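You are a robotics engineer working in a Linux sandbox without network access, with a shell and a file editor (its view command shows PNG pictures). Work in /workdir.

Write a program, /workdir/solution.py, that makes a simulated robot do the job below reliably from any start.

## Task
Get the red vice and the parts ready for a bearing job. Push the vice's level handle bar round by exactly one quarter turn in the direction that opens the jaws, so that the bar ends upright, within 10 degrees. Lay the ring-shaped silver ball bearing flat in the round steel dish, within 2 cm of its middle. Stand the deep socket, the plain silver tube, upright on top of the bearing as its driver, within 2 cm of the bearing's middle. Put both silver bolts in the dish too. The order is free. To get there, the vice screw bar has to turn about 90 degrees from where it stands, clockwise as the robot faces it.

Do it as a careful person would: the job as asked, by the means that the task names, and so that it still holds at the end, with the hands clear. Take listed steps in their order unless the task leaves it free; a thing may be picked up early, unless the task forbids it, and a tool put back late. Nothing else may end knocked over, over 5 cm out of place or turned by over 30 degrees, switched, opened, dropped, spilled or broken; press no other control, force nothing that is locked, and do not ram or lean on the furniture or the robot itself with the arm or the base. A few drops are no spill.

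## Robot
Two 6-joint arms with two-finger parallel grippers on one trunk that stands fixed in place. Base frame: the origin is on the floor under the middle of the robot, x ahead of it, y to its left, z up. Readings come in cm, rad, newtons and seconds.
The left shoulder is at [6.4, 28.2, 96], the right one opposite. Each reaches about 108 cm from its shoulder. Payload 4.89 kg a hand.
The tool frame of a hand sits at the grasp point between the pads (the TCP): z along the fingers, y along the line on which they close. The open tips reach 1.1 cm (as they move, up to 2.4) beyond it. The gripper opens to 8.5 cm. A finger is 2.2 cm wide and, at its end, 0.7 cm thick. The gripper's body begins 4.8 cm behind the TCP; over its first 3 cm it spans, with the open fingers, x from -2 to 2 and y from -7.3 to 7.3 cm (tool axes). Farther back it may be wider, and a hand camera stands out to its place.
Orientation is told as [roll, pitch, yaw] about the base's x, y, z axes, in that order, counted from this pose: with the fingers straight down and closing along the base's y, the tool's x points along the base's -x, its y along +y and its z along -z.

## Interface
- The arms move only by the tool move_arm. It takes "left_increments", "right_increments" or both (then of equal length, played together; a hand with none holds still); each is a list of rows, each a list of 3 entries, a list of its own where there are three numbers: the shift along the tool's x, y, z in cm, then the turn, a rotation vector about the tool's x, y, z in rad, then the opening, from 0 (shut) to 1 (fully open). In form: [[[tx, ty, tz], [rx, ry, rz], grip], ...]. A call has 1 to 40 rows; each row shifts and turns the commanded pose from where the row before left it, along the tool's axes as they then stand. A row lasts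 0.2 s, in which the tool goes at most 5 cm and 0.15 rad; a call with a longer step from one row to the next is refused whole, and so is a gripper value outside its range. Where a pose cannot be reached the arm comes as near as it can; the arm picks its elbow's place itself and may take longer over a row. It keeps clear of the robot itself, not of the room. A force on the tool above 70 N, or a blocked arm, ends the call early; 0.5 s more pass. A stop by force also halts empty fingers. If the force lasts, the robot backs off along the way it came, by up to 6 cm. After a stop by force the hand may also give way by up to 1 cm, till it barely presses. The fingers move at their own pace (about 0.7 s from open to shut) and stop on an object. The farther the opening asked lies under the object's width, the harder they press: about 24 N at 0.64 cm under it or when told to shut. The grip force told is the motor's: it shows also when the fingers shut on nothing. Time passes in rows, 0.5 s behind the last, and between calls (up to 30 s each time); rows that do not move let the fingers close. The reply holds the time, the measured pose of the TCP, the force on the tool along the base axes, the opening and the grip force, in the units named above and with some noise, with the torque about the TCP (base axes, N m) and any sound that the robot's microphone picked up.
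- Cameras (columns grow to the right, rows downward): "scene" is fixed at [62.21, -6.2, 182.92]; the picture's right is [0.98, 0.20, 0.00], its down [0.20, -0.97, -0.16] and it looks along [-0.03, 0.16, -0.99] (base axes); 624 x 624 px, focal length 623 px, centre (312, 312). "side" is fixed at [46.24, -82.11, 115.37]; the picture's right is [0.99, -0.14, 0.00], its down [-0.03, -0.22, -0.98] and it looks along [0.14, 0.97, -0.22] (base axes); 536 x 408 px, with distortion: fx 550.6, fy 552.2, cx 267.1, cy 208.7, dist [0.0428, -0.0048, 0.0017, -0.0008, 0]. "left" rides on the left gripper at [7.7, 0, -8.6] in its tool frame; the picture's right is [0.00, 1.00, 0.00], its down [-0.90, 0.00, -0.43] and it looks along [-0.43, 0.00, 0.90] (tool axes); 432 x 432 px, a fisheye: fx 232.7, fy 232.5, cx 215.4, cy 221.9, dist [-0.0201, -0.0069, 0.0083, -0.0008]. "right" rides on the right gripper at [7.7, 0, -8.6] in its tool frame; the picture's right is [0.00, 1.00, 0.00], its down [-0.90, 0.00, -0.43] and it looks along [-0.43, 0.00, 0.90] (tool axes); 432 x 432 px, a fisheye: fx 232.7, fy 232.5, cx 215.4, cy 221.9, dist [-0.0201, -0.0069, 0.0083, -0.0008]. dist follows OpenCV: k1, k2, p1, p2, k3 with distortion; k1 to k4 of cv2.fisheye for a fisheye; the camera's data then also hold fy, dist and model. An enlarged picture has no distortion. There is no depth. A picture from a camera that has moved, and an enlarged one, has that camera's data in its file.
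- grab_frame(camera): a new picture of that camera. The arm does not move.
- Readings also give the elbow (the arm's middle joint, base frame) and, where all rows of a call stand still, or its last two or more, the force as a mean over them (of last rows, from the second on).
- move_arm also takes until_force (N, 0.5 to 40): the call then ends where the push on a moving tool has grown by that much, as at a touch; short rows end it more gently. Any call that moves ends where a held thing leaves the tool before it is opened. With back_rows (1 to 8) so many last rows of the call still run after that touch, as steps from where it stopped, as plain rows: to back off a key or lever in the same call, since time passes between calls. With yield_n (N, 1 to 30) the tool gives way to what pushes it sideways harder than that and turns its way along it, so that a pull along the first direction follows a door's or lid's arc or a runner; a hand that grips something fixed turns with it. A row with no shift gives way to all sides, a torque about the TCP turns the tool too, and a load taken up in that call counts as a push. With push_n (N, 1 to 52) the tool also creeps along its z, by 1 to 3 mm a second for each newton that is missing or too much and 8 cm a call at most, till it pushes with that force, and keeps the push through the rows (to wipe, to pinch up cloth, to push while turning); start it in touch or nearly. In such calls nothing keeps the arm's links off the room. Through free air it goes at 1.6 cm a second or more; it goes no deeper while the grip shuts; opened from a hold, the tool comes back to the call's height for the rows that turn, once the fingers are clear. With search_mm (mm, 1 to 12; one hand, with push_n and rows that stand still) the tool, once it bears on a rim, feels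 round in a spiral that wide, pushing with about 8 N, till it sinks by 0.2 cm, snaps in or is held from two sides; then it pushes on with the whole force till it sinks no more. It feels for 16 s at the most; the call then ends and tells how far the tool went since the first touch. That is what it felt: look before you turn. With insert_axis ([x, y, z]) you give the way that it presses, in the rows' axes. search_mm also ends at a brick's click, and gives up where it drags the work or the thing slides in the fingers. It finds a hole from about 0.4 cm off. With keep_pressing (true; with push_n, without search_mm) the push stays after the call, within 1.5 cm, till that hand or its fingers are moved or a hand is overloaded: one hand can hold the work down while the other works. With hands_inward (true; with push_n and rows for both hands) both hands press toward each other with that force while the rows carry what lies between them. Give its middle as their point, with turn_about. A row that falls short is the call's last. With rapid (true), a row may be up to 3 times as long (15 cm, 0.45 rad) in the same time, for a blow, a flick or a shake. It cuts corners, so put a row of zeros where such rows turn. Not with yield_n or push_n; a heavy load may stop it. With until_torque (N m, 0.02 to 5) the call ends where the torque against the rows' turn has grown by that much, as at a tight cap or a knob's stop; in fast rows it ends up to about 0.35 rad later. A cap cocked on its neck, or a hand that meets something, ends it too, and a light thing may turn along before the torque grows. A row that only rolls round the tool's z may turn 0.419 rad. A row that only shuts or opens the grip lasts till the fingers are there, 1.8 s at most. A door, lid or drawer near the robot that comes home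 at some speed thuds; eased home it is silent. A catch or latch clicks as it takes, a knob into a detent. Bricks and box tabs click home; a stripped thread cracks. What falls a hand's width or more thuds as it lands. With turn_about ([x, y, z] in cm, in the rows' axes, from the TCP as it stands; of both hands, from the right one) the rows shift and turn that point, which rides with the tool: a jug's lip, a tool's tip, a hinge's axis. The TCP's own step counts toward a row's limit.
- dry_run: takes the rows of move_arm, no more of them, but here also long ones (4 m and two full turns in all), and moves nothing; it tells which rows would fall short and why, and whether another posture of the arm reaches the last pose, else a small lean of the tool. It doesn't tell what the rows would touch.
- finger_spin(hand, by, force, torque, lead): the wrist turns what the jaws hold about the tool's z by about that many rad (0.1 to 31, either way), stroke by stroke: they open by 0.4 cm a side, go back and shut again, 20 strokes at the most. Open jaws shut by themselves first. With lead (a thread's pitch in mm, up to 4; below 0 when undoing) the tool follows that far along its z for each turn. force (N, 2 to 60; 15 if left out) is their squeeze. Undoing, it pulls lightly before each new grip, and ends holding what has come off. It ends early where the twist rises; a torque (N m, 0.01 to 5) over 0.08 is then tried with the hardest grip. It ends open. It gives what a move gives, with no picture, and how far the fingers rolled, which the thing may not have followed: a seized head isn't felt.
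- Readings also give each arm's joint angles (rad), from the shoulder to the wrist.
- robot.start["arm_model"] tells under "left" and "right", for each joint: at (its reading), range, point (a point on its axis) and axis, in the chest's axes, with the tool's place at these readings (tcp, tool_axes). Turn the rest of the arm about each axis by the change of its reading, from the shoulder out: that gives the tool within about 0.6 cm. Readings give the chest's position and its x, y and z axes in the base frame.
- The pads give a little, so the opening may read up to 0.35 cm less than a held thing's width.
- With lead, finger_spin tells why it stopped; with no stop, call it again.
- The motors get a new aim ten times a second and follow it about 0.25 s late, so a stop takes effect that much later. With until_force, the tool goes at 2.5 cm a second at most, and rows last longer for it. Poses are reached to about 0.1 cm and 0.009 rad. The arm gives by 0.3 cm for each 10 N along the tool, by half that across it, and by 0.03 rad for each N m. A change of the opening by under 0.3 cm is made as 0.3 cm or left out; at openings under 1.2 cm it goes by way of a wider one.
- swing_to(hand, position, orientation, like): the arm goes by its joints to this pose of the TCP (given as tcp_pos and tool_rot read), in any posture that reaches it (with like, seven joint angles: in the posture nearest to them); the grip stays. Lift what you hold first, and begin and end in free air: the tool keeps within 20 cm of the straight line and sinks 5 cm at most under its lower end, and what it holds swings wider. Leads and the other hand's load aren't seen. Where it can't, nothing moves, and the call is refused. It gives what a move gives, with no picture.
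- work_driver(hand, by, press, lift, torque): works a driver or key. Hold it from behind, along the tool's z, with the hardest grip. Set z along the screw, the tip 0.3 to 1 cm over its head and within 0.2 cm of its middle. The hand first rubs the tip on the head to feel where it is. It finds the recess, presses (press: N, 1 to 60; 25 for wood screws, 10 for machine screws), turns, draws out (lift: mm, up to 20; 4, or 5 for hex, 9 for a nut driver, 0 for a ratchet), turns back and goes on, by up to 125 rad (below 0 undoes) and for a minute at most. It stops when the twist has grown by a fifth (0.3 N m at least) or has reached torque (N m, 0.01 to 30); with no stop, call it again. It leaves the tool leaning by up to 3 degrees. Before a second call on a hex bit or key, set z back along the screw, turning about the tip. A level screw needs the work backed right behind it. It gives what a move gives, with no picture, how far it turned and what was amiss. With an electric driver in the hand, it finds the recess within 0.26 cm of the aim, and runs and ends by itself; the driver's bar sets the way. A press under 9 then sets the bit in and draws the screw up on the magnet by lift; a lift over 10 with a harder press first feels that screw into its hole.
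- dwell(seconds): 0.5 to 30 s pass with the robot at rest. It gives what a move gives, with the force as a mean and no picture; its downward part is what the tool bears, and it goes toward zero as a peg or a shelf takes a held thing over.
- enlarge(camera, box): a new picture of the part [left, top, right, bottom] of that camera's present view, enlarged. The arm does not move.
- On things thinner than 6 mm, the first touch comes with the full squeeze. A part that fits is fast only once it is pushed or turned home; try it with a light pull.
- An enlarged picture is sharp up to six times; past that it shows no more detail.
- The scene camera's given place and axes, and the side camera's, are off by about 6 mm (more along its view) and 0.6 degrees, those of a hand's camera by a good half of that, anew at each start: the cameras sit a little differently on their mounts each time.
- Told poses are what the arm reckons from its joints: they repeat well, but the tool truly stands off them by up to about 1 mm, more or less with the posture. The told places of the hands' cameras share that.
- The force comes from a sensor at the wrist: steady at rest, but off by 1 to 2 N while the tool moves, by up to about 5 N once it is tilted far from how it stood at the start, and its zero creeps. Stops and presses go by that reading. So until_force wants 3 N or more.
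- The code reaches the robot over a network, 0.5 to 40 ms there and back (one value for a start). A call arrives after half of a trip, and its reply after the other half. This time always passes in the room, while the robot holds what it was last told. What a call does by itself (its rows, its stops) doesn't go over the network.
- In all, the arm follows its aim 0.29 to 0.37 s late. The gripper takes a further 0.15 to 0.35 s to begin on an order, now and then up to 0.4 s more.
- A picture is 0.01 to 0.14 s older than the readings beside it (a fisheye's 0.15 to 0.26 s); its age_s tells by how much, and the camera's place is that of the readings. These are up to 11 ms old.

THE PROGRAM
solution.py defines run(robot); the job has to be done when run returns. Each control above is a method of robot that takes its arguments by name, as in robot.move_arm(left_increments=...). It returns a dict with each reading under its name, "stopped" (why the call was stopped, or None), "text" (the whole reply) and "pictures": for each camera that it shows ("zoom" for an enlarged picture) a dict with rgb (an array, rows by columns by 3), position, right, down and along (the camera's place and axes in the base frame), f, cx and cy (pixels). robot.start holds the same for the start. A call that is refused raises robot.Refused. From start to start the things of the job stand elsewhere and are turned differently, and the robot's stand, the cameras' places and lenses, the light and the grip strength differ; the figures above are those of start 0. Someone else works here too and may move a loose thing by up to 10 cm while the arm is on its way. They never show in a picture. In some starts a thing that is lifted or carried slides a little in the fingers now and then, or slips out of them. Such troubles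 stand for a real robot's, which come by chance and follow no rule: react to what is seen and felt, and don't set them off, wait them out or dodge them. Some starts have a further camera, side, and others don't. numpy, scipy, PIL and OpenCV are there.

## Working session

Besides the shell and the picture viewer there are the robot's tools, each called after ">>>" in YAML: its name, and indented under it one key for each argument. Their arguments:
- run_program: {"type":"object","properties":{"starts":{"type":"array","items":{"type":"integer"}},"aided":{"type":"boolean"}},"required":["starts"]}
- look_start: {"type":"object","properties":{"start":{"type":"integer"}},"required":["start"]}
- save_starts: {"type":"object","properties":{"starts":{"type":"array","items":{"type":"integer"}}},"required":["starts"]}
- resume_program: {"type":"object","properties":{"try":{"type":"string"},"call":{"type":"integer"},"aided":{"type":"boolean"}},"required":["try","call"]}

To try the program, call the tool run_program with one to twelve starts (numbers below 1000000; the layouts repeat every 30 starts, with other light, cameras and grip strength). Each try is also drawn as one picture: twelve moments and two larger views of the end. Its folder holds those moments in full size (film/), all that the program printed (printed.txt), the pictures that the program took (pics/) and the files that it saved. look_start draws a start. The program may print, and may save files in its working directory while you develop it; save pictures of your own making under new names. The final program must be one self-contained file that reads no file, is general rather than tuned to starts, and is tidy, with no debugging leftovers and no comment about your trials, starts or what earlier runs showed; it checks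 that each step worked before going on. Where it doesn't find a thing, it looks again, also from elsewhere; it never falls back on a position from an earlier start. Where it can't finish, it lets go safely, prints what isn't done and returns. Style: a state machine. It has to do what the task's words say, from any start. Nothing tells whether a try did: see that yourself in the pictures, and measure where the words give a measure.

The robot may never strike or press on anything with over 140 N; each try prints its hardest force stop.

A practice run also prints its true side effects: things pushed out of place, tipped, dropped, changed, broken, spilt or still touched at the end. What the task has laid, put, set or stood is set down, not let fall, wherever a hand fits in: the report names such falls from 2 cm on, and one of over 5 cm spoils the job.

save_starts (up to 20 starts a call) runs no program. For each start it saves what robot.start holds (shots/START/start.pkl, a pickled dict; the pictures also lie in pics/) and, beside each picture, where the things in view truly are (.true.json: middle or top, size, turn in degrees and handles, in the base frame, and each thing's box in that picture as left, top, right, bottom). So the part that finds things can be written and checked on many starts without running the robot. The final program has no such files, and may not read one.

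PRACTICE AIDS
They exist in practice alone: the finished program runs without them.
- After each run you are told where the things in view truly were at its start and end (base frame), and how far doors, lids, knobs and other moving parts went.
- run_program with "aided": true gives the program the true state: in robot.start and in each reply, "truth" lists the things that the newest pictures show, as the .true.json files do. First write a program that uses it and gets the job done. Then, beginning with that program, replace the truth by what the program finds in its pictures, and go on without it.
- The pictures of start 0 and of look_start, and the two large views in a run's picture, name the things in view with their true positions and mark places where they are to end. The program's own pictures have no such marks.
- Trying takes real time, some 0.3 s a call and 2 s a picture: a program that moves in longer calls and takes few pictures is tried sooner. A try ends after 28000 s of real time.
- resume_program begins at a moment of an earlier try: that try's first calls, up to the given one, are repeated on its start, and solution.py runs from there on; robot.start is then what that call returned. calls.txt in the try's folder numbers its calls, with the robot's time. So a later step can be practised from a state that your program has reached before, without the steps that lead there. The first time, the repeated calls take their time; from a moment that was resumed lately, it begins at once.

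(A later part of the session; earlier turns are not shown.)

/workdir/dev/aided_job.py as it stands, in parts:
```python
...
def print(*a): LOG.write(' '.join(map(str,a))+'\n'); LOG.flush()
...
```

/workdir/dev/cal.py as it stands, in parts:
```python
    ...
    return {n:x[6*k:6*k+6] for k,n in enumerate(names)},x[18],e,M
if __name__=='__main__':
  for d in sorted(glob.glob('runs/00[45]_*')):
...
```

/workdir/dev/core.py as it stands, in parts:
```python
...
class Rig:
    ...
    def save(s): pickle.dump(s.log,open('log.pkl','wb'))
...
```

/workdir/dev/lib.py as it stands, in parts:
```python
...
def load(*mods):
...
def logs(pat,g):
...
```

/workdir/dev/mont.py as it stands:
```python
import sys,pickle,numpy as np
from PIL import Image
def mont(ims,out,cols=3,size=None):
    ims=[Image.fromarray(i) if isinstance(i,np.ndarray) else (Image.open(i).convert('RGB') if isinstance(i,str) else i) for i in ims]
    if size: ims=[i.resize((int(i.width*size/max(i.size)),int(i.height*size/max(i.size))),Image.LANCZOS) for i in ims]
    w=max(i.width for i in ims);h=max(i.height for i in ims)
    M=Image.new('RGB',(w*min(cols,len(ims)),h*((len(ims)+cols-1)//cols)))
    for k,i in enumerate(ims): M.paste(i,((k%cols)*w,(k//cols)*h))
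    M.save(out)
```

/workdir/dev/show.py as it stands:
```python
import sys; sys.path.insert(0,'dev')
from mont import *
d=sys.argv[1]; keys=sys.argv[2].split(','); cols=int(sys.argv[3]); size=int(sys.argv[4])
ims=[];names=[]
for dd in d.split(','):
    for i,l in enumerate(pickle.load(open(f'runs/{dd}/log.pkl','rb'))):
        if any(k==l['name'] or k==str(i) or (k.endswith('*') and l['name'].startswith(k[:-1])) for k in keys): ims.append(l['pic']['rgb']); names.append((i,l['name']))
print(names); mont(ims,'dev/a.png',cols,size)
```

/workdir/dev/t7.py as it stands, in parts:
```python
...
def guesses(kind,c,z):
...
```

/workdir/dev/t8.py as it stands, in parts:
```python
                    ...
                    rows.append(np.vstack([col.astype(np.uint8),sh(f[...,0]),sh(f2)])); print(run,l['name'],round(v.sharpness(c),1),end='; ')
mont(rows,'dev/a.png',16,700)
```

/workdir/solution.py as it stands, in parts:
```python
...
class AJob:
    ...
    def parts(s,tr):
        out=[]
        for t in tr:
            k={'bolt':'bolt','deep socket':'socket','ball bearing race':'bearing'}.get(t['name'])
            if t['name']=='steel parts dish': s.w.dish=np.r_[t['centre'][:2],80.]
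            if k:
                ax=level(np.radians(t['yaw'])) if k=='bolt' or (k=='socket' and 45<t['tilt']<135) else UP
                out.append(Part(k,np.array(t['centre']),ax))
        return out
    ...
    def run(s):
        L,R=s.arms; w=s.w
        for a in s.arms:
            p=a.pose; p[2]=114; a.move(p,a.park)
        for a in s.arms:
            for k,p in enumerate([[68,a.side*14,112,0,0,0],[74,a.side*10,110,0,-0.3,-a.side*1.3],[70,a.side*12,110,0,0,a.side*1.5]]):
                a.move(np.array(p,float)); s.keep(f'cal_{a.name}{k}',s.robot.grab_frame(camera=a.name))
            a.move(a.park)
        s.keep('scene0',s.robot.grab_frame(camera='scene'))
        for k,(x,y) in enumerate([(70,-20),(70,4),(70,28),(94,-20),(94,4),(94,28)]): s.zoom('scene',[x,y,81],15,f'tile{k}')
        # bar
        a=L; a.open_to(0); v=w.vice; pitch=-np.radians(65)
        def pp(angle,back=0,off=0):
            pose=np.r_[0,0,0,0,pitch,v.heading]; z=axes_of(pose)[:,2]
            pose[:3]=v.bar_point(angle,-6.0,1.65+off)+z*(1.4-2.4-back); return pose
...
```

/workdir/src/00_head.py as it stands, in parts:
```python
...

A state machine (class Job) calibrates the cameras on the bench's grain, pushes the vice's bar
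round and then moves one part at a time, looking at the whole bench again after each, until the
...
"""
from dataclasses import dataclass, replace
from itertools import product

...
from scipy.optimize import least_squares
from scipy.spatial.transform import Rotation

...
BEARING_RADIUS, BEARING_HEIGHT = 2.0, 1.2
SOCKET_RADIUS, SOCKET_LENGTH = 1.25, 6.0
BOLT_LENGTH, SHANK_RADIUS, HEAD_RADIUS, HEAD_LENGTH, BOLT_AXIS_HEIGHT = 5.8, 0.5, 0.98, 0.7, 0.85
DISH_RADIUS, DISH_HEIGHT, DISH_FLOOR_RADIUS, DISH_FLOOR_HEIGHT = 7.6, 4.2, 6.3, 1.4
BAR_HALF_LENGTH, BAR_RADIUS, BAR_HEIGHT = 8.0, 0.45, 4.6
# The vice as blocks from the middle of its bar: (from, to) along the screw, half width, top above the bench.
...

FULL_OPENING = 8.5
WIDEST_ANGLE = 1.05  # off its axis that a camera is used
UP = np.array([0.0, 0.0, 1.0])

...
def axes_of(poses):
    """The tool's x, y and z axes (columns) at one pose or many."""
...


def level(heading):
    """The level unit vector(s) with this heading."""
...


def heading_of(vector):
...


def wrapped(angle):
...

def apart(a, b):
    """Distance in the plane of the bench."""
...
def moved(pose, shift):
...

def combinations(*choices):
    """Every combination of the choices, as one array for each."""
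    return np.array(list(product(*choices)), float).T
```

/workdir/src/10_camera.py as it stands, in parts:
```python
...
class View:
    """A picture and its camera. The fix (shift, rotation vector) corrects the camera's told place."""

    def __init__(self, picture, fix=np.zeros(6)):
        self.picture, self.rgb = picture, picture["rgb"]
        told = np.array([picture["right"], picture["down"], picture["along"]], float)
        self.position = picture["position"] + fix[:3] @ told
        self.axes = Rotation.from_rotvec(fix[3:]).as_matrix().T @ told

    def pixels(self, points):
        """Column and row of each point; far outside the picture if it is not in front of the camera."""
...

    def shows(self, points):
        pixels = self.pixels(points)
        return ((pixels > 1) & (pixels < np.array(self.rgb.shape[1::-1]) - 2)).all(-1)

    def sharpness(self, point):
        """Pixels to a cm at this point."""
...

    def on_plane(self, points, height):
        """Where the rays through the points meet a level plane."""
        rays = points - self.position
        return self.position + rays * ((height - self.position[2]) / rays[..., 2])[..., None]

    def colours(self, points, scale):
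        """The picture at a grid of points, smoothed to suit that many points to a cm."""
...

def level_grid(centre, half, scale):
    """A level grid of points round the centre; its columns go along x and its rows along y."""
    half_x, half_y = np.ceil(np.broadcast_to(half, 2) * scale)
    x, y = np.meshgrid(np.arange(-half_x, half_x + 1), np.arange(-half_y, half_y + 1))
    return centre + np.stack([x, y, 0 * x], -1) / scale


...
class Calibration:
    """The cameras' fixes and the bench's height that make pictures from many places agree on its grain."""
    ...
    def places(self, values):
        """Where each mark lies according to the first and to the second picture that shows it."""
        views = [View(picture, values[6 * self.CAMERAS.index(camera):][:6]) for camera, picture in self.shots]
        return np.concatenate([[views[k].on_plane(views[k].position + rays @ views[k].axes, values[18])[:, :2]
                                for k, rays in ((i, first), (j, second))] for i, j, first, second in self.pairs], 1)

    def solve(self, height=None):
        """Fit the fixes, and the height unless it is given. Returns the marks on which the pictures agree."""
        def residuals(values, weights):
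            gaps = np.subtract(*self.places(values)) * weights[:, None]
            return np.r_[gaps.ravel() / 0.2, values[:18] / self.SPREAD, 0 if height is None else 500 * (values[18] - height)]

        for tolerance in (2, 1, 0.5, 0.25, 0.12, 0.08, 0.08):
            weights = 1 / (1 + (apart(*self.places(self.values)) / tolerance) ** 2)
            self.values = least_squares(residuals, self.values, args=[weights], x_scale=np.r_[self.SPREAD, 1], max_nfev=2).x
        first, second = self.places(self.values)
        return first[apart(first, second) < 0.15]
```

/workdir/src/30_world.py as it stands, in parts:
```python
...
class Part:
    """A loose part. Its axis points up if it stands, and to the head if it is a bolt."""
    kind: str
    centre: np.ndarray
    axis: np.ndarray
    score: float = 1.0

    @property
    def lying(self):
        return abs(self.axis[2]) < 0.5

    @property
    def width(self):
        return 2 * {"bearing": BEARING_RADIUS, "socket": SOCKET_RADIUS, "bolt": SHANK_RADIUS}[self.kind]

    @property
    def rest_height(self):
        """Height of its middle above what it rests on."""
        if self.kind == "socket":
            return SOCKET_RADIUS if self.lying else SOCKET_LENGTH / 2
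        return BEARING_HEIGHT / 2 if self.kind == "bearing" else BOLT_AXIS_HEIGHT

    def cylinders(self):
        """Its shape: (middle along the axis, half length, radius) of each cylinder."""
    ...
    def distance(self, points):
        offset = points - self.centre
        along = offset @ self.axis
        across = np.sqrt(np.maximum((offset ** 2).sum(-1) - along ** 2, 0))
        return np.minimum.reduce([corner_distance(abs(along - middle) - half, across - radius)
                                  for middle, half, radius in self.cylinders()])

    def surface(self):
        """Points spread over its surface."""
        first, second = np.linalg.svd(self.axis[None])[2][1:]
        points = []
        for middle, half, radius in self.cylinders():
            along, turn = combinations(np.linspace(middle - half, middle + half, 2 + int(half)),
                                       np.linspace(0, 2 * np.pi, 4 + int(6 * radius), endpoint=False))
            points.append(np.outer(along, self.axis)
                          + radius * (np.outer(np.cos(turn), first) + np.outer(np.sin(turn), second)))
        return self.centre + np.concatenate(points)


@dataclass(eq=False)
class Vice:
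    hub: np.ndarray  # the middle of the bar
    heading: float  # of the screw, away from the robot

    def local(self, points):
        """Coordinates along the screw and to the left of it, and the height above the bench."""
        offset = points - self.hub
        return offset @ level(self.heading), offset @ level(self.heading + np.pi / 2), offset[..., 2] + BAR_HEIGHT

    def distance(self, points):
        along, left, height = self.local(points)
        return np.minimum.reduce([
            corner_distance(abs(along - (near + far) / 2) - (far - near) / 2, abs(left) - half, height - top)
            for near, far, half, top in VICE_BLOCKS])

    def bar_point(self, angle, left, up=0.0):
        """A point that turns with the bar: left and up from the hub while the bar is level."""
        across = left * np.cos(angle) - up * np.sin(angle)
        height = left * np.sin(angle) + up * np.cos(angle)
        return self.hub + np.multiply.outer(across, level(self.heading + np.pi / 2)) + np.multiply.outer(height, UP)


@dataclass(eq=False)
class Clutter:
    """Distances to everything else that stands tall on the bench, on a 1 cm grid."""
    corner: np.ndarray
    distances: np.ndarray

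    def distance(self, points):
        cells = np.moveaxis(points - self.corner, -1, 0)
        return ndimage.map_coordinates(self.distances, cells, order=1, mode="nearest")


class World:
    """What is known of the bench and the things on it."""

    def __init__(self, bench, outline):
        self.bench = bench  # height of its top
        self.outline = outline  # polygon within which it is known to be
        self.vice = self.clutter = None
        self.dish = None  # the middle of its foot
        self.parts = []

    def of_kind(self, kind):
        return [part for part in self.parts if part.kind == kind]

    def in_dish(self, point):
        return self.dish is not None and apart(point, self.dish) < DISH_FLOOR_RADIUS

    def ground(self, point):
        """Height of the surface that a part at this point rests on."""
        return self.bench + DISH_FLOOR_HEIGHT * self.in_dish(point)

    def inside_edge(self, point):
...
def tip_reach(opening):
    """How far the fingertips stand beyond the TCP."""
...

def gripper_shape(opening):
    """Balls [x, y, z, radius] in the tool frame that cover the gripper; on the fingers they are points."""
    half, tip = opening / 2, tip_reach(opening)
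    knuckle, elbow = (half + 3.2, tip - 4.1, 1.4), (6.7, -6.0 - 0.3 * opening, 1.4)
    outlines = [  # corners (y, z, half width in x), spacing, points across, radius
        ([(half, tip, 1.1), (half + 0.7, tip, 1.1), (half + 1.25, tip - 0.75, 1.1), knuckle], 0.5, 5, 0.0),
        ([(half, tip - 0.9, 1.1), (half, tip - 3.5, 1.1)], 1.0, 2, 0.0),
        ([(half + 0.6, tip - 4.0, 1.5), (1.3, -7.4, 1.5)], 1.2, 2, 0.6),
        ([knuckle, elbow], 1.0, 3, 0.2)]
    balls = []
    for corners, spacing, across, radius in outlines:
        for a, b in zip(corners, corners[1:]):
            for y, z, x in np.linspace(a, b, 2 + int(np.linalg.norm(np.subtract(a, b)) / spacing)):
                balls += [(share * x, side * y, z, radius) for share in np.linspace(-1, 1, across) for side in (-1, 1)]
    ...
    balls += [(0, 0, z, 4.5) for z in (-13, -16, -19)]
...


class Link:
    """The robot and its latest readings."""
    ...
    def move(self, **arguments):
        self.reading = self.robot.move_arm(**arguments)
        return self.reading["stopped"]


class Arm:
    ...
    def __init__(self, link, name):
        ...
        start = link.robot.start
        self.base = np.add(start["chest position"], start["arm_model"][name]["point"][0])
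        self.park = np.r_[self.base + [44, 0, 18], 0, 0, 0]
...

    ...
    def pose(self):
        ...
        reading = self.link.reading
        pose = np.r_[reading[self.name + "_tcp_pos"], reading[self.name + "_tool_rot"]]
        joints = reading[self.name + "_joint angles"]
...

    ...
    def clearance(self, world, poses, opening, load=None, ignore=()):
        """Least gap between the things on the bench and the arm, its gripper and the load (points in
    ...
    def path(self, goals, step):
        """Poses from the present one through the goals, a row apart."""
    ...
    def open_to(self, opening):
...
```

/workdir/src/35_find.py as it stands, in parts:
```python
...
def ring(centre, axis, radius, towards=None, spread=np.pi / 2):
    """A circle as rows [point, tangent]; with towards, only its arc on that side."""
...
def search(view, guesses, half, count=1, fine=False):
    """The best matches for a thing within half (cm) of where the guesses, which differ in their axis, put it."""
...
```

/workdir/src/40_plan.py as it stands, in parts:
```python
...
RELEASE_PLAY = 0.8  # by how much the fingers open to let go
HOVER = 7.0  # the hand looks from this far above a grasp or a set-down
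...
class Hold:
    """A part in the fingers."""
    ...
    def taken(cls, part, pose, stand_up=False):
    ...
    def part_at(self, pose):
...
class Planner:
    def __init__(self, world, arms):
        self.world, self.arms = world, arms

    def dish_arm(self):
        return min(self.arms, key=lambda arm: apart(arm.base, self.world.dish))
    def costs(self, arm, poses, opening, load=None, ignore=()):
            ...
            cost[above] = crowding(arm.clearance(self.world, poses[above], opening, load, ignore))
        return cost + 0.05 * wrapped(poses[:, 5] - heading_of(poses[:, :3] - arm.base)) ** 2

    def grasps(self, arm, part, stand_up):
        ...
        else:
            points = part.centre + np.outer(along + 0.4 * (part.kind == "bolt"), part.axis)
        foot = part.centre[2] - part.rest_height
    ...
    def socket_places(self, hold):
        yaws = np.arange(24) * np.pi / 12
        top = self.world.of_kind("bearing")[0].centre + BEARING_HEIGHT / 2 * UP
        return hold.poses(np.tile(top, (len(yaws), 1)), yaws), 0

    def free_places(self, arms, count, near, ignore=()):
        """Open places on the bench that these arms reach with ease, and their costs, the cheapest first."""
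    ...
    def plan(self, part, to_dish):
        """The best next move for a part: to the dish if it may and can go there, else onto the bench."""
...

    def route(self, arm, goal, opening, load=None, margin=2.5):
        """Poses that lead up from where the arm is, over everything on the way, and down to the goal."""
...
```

```bash
cd /workdir && cat > dev/t11.py <<'EOF'
from lib import *
g=load('00','10','30','35'); globals().update(g)
def tints(view):
    image=np.log(cv2.GaussianBlur(view.rgb.astype(np.float32),(0,0),1)+4)
    return image[...,:2]-image[...,1:]
def at(view,image,points):
    px=np.round(view.pixels(points)).astype(int); ok=view.shows(points); px[~ok]=0
    return image[px[...,1],px[...,0]],ok
ims=[]
for run,L,fix in logs(sys.argv[1],g):
    V=[l['view'] for l in L if l['name'][:4] in('cal_','tile') or l['name']=='scene0']; cams=[l['cam'] for l in L if l['name'][:4] in('cal_','tile') or l['name']=='scene0']
    marks=np.c_[fix['marks'],np.full(len(fix['marks']),80.)]
    G=np.stack(np.meshgrid(np.arange(50,121.),np.arange(-45,66.),np.arange(80.5,110.),indexing='ij'),-1)
    free={}; row=[]
    for v,c in zip(V,cams):
        T=tints(v); s,ok=at(v,T,marks)
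        if ok.sum()<20: continue
        wood=np.median(s[ok],0); m=np.linalg.norm((T-wood)/[0.13,0.17],axis=-1)<1
        m=cv2.morphologyEx(m.astype(np.uint8),cv2.MORPH_OPEN,np.ones((3,3)))
        f,ok=at(v,m,G); key=tuple(v.position.round()); free[key]=free.get(key,0)|((f>0)&ok)
        if len(row)<1 or v is V[6] or v is V[4]: row.append(np.where(m[...,None]>0,v.rgb//4+np.uint8([0,0,150]),v.rgb))
    n=sum(f.astype(int) for f in free.values())
    for k in(1,2):
        occ=n<k; h=np.where(occ.any(2),30-np.argmax(occ[...,::-1],2),0)
        row.append(cv2.applyColorMap((h.T[::-1]*8).astype(np.uint8),cv2.COLORMAP_JET)[...,::-1].repeat(4,0).repeat(4,1))
    ims+=row
mont(ims,'dev/a.png',5,340)
EOF
python3 dev/t11.py '008_start[1268]'
```

```text
(no output)
```

View /workdir/dev/a.png

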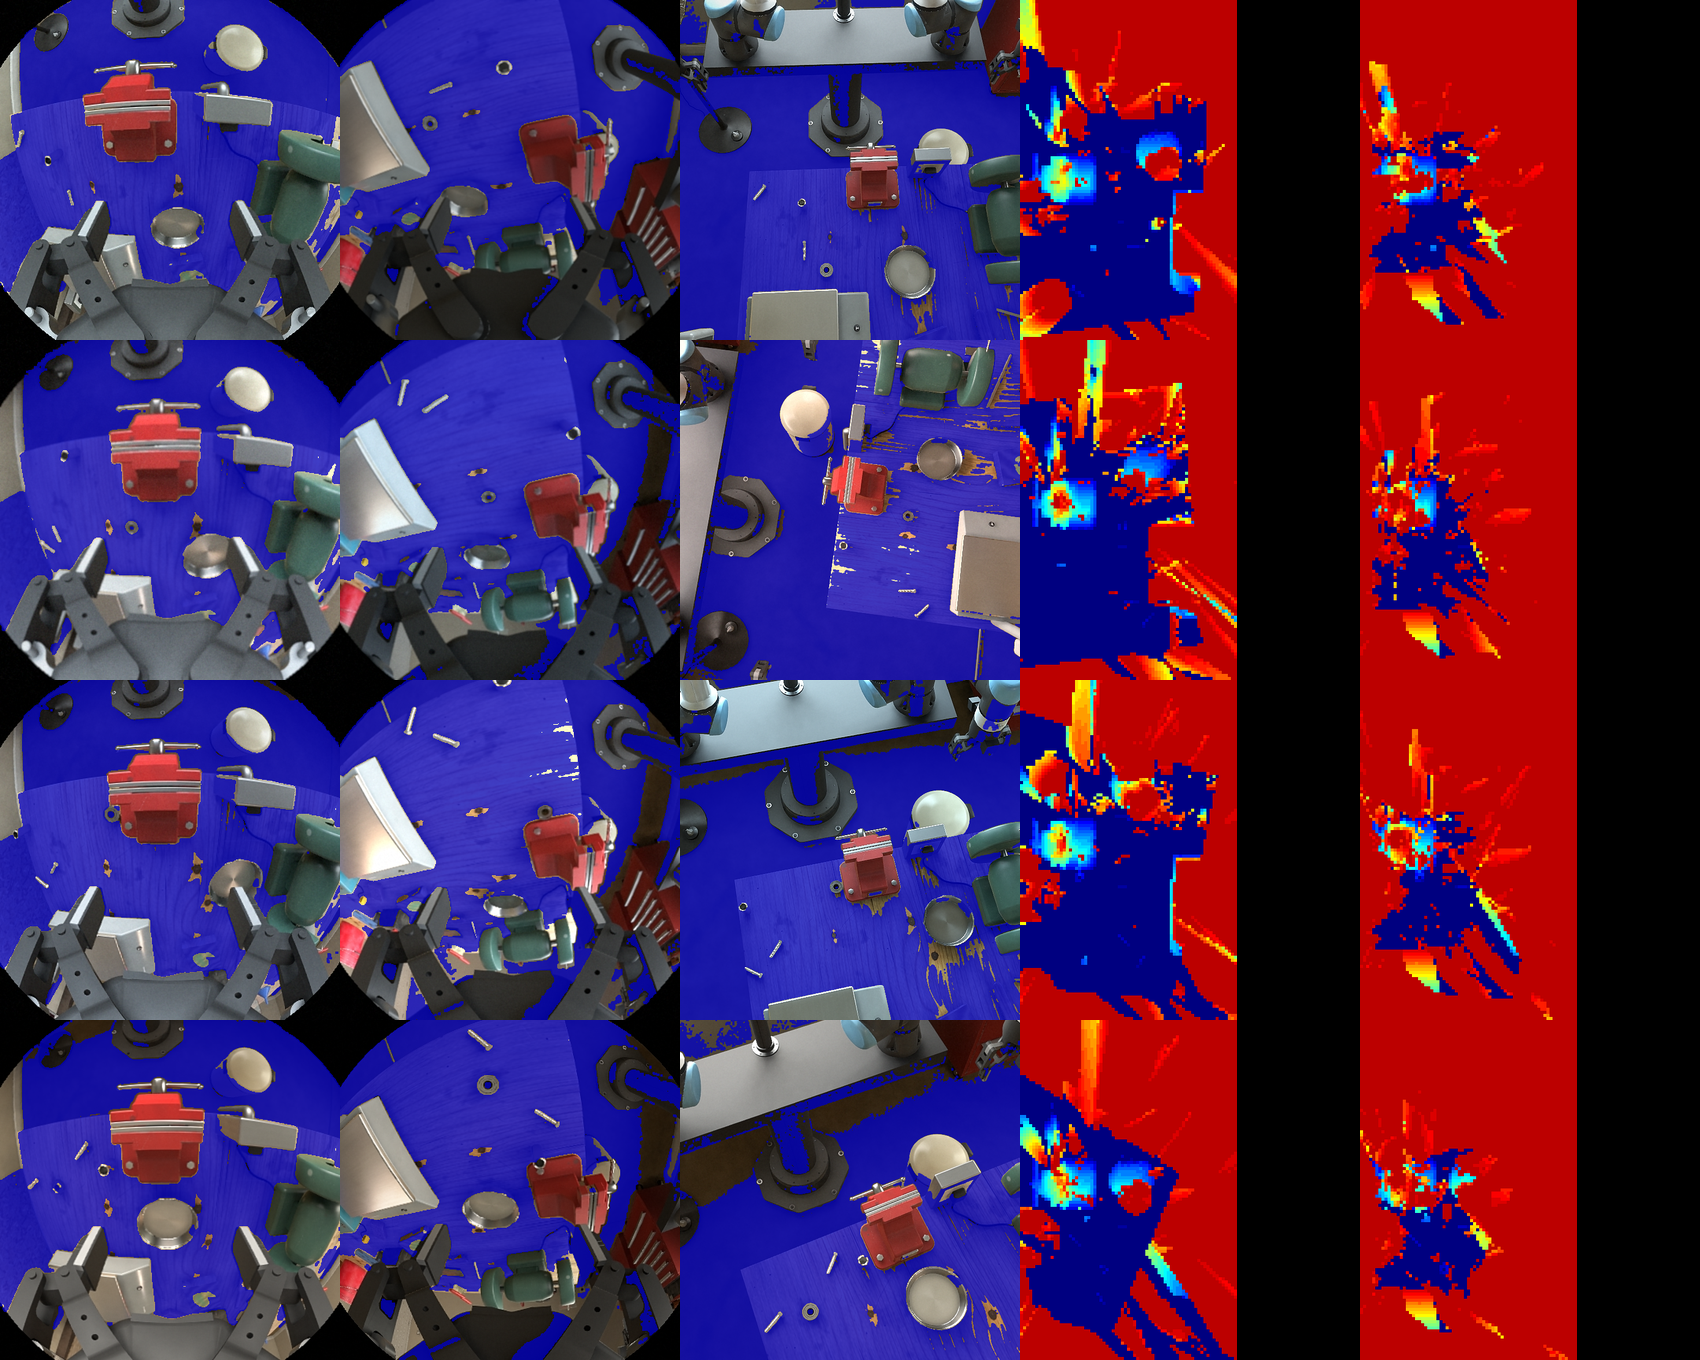

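```bash
cd /workdir && python3 dev/show.py 008_start6 'cal_left*,cal_right1' 4 432 && python3 -c "
import sys; sys.path.insert(0,'dev')
from mont import *
a=Image.open('dev/a.png'); s=[Image.open(f'shots/{k}/pics/000_side.png').convert('RGB') for k in range(20) if __import__('os').path.exists(f'shots/{k}/pics/000_side.png')][:3]
M=Image.new('RGB',(1728,432+410)); M.paste(a,(0,0))
for i,x in enumerate(s): M.paste(x,(i*560,432))
M.save('dev/a.png')"
```

```text
[(0, 'cal_left0'), (1, 'cal_left1'), (2, 'cal_left2'), (4, 'cal_right1')]
```

View /workdir/dev/a.png

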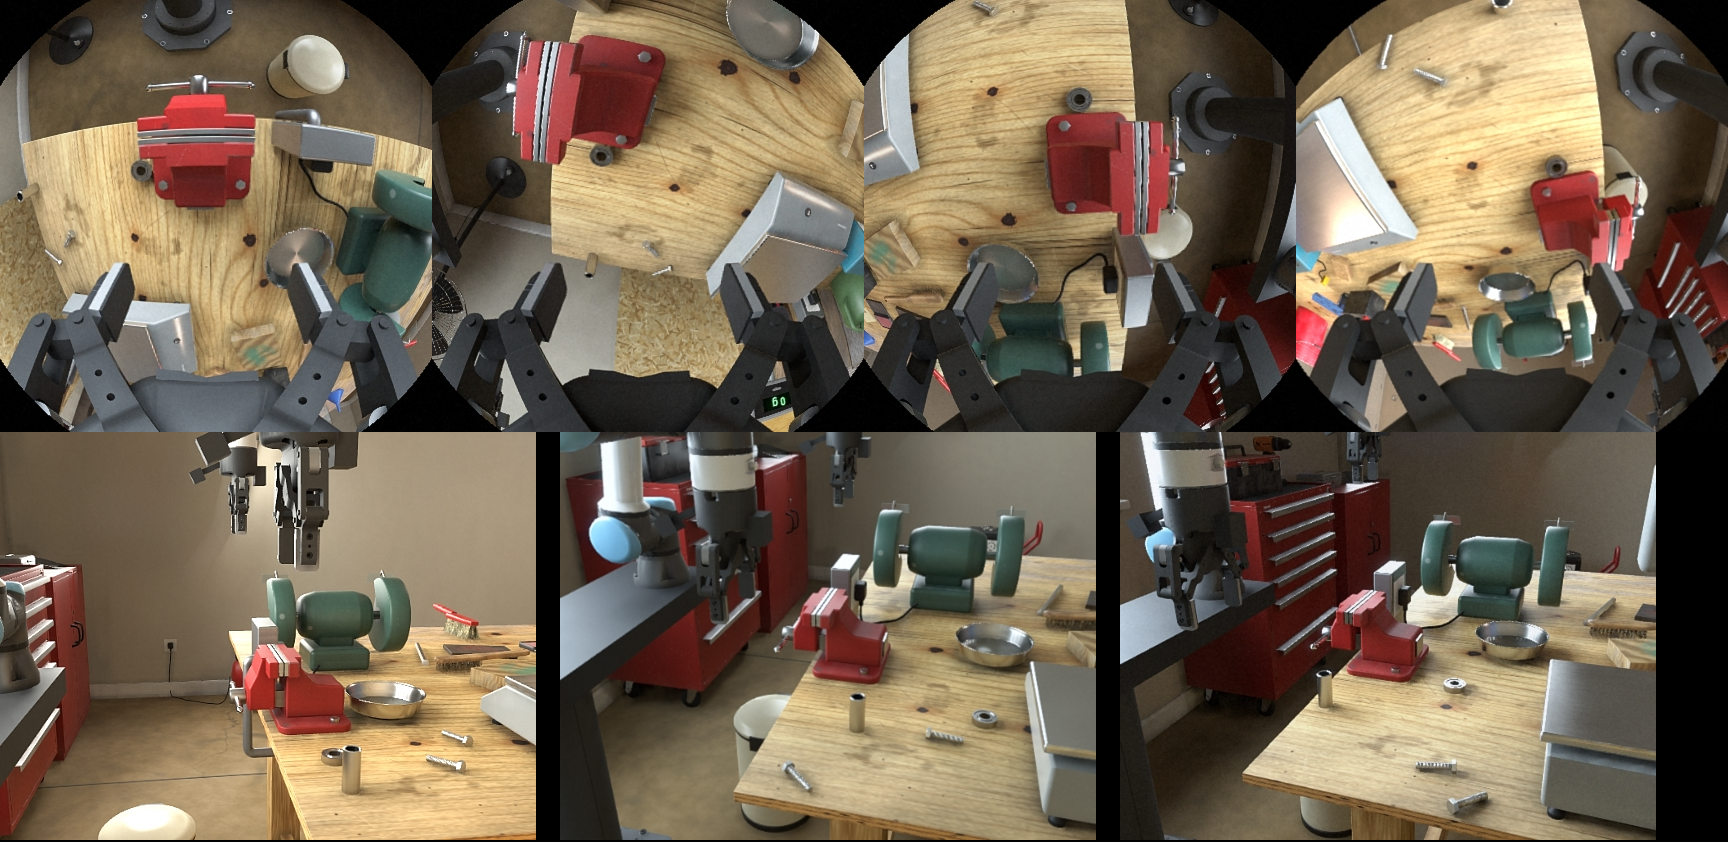

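```bash
cd /workdir && cat > dev/t12.py <<'EOF'
from lib import *
g=load('00','10','30','35'); globals().update(g)
old=g['marks_of']
g['marks_of']=lambda t,e: ([np.concatenate([ring(t.centre+.6*UP,UP,r) for r in (2,1.65)])],[]) if t.kind=='cov' else old(t,e)
R={}
def glint(v,p):
    top=p.centre+3*UP; a=level(np.linspace(0,6.28,60))
    c=np.log(v.colours(top+np.array([1.0,1.1,1.2,1.45,1.5,1.55])[:,None,None]*a,60)+15)
    gr=c.mean(2)
    return round(float(c[:3,:,2].max(0).mean()-c[3:,:,2].max(0).mean()),2), round(float(gr[:3].std(1).mean()),2)
for run,L,fix in logs('008*',g):
    for l in L:
        if not l['name'].startswith(('tile','scene_dish','after_dishz','hover_s','hover_be')): continue
        v=l['view']
        for t in l['things']:
            c=np.array(t['centre'],float)
            if t['kind'] not in('socket','bearing') or not v.shows(level_grid(c+2*UP,2.5,1)).all() or v.sharpness(c)<15: continue
            other=[u for u in l['things'] if u is not t and u['kind'] in('socket','bearing') and apart(u['centre'],c)<1]
            if t['kind']=='socket':
                p=search(v,[Part('socket',c,UP)],0.8,1,True)[0]; R.setdefault(('socket',l['name'][:4]),[]).append(glint(v,p))
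                p=search(v,[Part('cov',c-3.6*UP,UP)],1.5,1,True)[0]; R.setdefault(('cov' if other else 'nocov',l['name'][:4]),[]).append((round(float(p.score),2),round(float(apart(p.centre,c)),2)))
            elif not other:
                q=v.on_plane(c+.6*UP,c[2]+5.4)-3*UP
                p=search(v,[Part('socket',q,UP)],0.8,1,True)[0]
                if p.score>.4: R.setdefault(('bearing',l['name'][:4]),[]).append(glint(v,p))
for k,v in sorted(R.items()): print(k,len(v),np.min(v,0),np.median(v,0),np.max(v,0))
EOF
python3 dev/t12.py
```

```text
('bearing', 'afte') 10 [0.05 0.08] [0.13  0.115] [0.36 0.2 ]
('bearing', 'hove') 13 [0.15 0.08] [0.25 0.13] [0.48 0.21]
('bearing', 'scen') 10 [0.03 0.1 ] [0.07 0.14] [0.09 0.22]
('bearing', 'tile') 9 [0.14 0.07] [0.18 0.12] [0.21 0.16]
('cov', 'afte') 10 [0.24 0.05] [0.405 0.205] [0.5  0.45]
('cov', 'scen') 10 [0.45 0.07] [0.545 0.335] [0.72 0.59]
('nocov', 'hove') 10 [0.06 0.53] [0.11 1.12] [0.29 2.12]
('nocov', 'tile') 10 [0.18 0.63] [0.2   0.885] [0.25 1.12]
('socket', 'afte') 10 [0.19 0.23] [0.545 0.31 ] [0.69 0.42]
('socket', 'hove') 10 [0.24 0.23] [0.475 0.31 ] [0.68 0.37]
('socket', 'scen') 10 [0.21 0.22] [0.495 0.335] [0.68 0.5 ]
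('socket', 'tile') 10 [0.44 0.23] [0.64  0.285] [0.85 0.37]
```

```bash
cd /workdir && cp -r src /tmp/src_backup1 && rm src/35_find.py && python3 - <<'EOF'
p='src/10_camera.py'; s=open(p).read()
s=s.replace('''    def __init__(self, picture, fix=np.zeros(6)):
        self.picture, self.rgb = picture, picture["rgb"]
''','''    def __init__(self, picture, fix=np.zeros(6), blind=None):
        self.picture, self.rgb = picture, picture["rgb"]
        self.usable = np.pad(np.ones(np.subtract(self.rgb.shape[:2], 4), bool), 2)
        if blind is not None:
            self.usable &= ~blind
''')
s=s.replace('''    def shows(self, points):
        pixels = self.pixels(points)
        return ((pixels > 1) & (pixels < np.array(self.rgb.shape[1::-1]) - 2)).all(-1)
''','''    def shows(self, points, mask=True):
        """Which points are in the picture, and within the mask if there is one."""
        pixels = np.clip(np.round(self.pixels(points)).astype(int), 0, np.array(self.usable.shape[::-1]) - 1)
        return (self.usable & mask)[pixels[..., 1], pixels[..., 0]]
''')
s=s.replace('''    def on_plane(self, points, height):
        """Where the rays through the points meet a level plane."""
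        rays = points - self.position
        return self.position + rays * ((height - self.position[2]) / rays[..., 2])[..., None]
''','''    def on_plane(self, points, origin, normal=UP):
        """Where the rays through the points meet a plane."""
        rays = points - self.position
        return self.position + rays * (((origin - self.position) @ normal) / (rays @ normal))[..., None]
''')
s=s.replace('''def level_grid(centre, half, scale):
    """A level grid of points round the centre; its columns go along x and its rows along y."""
    half_x, half_y = np.ceil(np.broadcast_to(half, 2) * scale)
    x, y = np.meshgrid(np.arange(-half_x, half_x + 1), np.arange(-half_y, half_y + 1))
    return centre + np.stack([x, y, 0 * x], -1) / scale
''','''def grid_round(centre, half, scale, plane=np.eye(3)):
    """A grid of points round the centre; its columns go along the plane's first axis, its rows along the second."""
    columns, rows = np.round(np.broadcast_to(half, 2) * scale)
    return centre + np.stack(np.meshgrid(np.arange(-columns, columns + 1), np.arange(-rows, rows + 1)), -1) @ plane[:2] / scale
''').replace("level_grid","grid_round")
s=s.replace("rays @ views[k].axes, values[18])","rays @ views[k].axes, values[18] * UP)")
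s=s.replace('''        first, second = self.places(self.values)
        return first[apart(first, second) < 0.15]
''','''        first, second = self.places(self.values)
        marks = first[apart(first, second) < 0.15]
        marks = marks[KDTree(marks).query_ball_point(marks, 3, return_length=True) > 5]
        return np.c_[marks, np.full(len(marks), self.height)]
''')
open(p,'w').write(s)

p='src/00_head.py'; s=open(p).read()
s=s.replace("from scipy.spatial.transform","from scipy.spatial import KDTree\nfrom scipy.spatial.transform")
s=s.replace("BAR_HALF_LENGTH, BAR_RADIUS, BAR_HEIGHT = 8.0, 0.45, 4.6","BAR_HALF_LENGTH, BAR_RADIUS, BAR_HEIGHT, HUB_RADIUS = 7.6, 0.45, 4.6, 1.3")
s=s.replace('''

FULL_OPENING''','''
CLUTTER_HEIGHT = 13.5  # nothing on the bench stands higher, but for the grinder
WANTED = {"bolt": 2, "bearing": 1, "socket": 1}

FULL_OPENING''')
s=s[:s.index("def combinations")]+'''def combinations(*choices):
    """Every combination of the choices, as one array for each."""
    return np.array(list(product(*choices)), float).T


def unit(vector):
    return vector / (np.linalg.norm(vector) + 1e-9)


def ring(centre, axis, radius, towards=None, spread=np.pi):
    """A circle as rows [point, tangent], or its arc that spreads so far to either side of a direction."""
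    first = np.linalg.svd(axis[None])[2][1] if towards is None else unit(towards - (towards @ axis) * axis)
    second = np.cross(axis, first)
    turn = np.linspace(-spread, spread, 4 + int(20 * spread * radius))[:, None]
    return np.c_[centre + radius * (np.cos(turn) * first + np.sin(turn) * second),
                 np.cos(turn) * second - np.sin(turn) * first]


def line(start, end):
    """A straight line as rows [point, tangent]."""
    points = np.linspace(start, end, 2 + int(10 * np.linalg.norm(end - start)))
    return np.c_[points, np.tile(unit(end - start), (len(points), 1))]


def flanks(start, end, radius, eye):
    """The two straight edges of a cylinder's outline."""
    side = radius * unit(np.cross(end - start, eye - start))
    return np.r_[line(start + side, end + side), line(start - side, end - side)]


def rims(start, end, radius, eye):
    """What the eye sees of the circles at a cylinder's ends."""
    axis = unit(end - start)
    return np.concatenate([ring(centre, axis, radius, eye - centre, np.pi if (eye - centre) @ outward > 0 else np.pi / 2)
                           for centre, outward in ((start, -axis), (end, axis))])
'''
open(p,'w').write(s)

p='src/30_world.py'; s=open(p).read()
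s=s.replace('''    score: float = 1.0

    @property
    def lying''','''    score: float = 1.0
    covered: bool = False  # a bearing with the socket on it

    @classmethod
    def resting(cls, kind, place, axis=UP):
        part = cls(kind, place, axis)
        return replace(part, centre=place + part.rest_height * UP)

    @property
    def lying''')
s=s.replace('''        return self.centre + np.concatenate(points)


@dataclass(eq=False)
class Vice:
    hub: np.ndarray  # the middle of the bar
    heading: float  # of the screw, away from the robot
''','''        return self.centre + np.concatenate(points)

    def features(self, eye):
        """What it shows to the eye: groups of sharp edges, and groups of broad bright streaks."""
        axis, half = self.axis, self.cylinders()[0][1]
        start, end = self.centre - half * axis, self.centre + half * axis
        if self.kind == "bearing":
            pairs = [(BEARING_RADIUS, 1.65)] + [(1.25, 0.85)] * (not self.covered)
            return [np.concatenate([ring(end, axis, radius) for radius in pair]) for pair in pairs], []
        if self.kind == "bolt":
            neck = end - HEAD_LENGTH * axis
            crest = ring(start, axis, SHANK_RADIUS, eye - self.centre, 0.8)
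            thread = np.concatenate([crest + np.r_[shift, 0, 0, 0] for shift in np.linspace(0, neck - start, 30)])
            return [thread, np.r_[rims(neck, end, 0.9, eye), flanks(neck, end, 0.9, eye)]], np.array_split(line(start, neck), 2)
        if self.lying:
            return [rims(start, end, SOCKET_RADIUS, eye), flanks(start, end, SOCKET_RADIUS, eye)], []
        return [ring(end, axis, SOCKET_RADIUS), ring(end, axis, SOCKET_RADIUS - 0.3)], []


@dataclass(eq=False)
class Dish:
    centre: np.ndarray  # of its foot
    score: float = 1.0
    rim_only: bool = False

    def features(self, eye):
        rim = ring(self.centre + DISH_HEIGHT * UP, UP, DISH_RADIUS - 0.05)
        floor = ring(self.centre + (DISH_FLOOR_HEIGHT - 0.15) * UP, UP, DISH_FLOOR_RADIUS + 0.15)
        return np.array_split(rim, 3) if self.rim_only else [rim, floor], []


@dataclass(eq=False)
class Vice:
    centre: np.ndarray  # of the bar
    heading: float  # of the screw, away from the robot
    angle: float = 0.0  # of the bar, clockwise from level
    score: float = 1.0
''')
s=s.replace("self.hub","self.centre")
s=s.replace('''np.multiply.outer(height, UP)
''','''np.multiply.outer(height, UP)

    def features(self, eye):
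        screw = HUB_RADIUS * level(self.heading)
        hub = self.centre - screw, self.centre + screw, HUB_RADIUS, eye
        rods = [flanks(*self.bar_point(self.angle, side * np.array([1.8, BAR_HALF_LENGTH - 0.8])), BAR_RADIUS, eye)
                for side in (-1, 1)]
        knobs = [ring(end, unit(eye - end), 0.6) for end in self.bar_point(self.angle, BAR_HALF_LENGTH * np.array([-1, 1]))]
        return rods + [np.concatenate([flanks(*hub), rims(*hub), *knobs])], []
''')
s=s.replace('''    def __init__(self, bench, outline):
        self.bench = bench  # height of its top
        self.outline = outline  # polygon within which it is known to be
        self.vice = self.clutter = None
        self.dish = None  # the middle of its foot
        self.parts = []

    def of_kind(self, kind):
        return [part for part in self.parts if part.kind == kind]
''','''    def __init__(self):
        self.bench = None  # height of its top
        self.outline = None  # polygon within which it is known to be
        self.vice = self.clutter = None
        self.dish = None  # the middle of its foot
        self.parts = []

    def of_kind(self, kind):
        return [part for part in self.parts if part.kind == kind]

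    def first(self, kind):
        return next(iter(self.of_kind(kind)), None)

    def missing(self):
        return [kind for kind, count in WANTED.items() if len(self.of_kind(kind)) < count]
''')
s=s.replace("apart(point, self.dish) < DISH_FLOOR_RADIUS\n","apart(point, self.dish) < DISH_RADIUS - 0.5\n")
s=s.replace('''        """Height of the surface that a part at this point rests on."""
        return self.bench + DISH_FLOOR_HEIGHT * self.in_dish(point)''','''        """The place on the bench, or on the dish's floor, under a point."""
        return np.r_[point[:2], self.bench + DISH_FLOOR_HEIGHT * self.in_dish(point)]''')
s=s.replace("def gripper_shape(opening):","@lru_cache\ndef gripper_shape(opening):")
open(p,'w').write(s)
p='src/00_head.py'; s=open(p).read()
s=s.replace("from itertools","from functools import lru_cache\nfrom itertools"); open(p,'w').write(s)

p='src/40_plan.py'; s=open(p).read()
s=s.replace("np.outer(along + 0.4 * (part.kind == \"bolt\"), part.axis)","np.outer(along, part.axis)")
s=s.replace("""        self.world, self.arms = world, arms
""","""        self.world, self.arms = world, arms
        self.failures = []  # poses at which a grasp or a set-down went wrong
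""")
s=s.replace("""        return cost + 0.05 * wrapped""","""        for failure in self.failures:
            cost += 6 * ((apart(poses, failure) < 1.5) & (abs(wrapped(poses[:, 3:] - failure[3:])).max(1) < 0.2))
        return cost + 0.05 * wrapped""")
s=s.replace('self.world.of_kind("bearing")[0].centre','self.world.first("bearing").centre')
s=s[:s.index("    def route(")]+'''    def route(self, arm, goal, opening, load=None):
        """Poses from where the arm is to the goal, each raised no more than keeps it clear of things.
        A load stays over the bench. None if there is no safe way."""
        margin, step = (4.0, 3.5) if load is None else (1.3, 2.0)
        best, least = None, np.inf
        for detour in np.r_[np.zeros((1, 3)), 12 * level(np.arange(4) * np.pi / 2)]:
            via, cost = moved((arm.pose + goal) / 2, detour), 0.25 * np.linalg.norm(detour)
            if cost >= least or (detour.any() and load is not None and self.world.inside_edge(via) < 5):
                continue
            way = arm.path([via, goal], step)
            heights, gaps = way[:, 2].copy(), arm.clearance(self.world, way, opening, load)
            low = np.flatnonzero(gaps < margin)
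            for _ in range(45):
                higher = arm.clearance(self.world, way[low] + [0, 0, 0.7, 0, 0, 0], opening, load)
                low, higher = low[np.isfinite(higher)], higher[np.isfinite(higher)]
                way[low, 2], gaps[low] = way[low, 2] + 0.7, higher
                low = low[higher < margin]
                if not len(low):
                    break
            way[:, 2] = np.maximum(way[:, 2], ndimage.maximum_filter1d(np.where(way[:, 2] > heights, way[:, 2], 0), 3))
            worst = gaps[1:-1].min()
            cost += (way[:, 2] - heights).max() + 10 * max(margin - worst, 0)
            if worst > 0.3 and cost < least:
                best, least = [*way, goal], cost
        return best
'''
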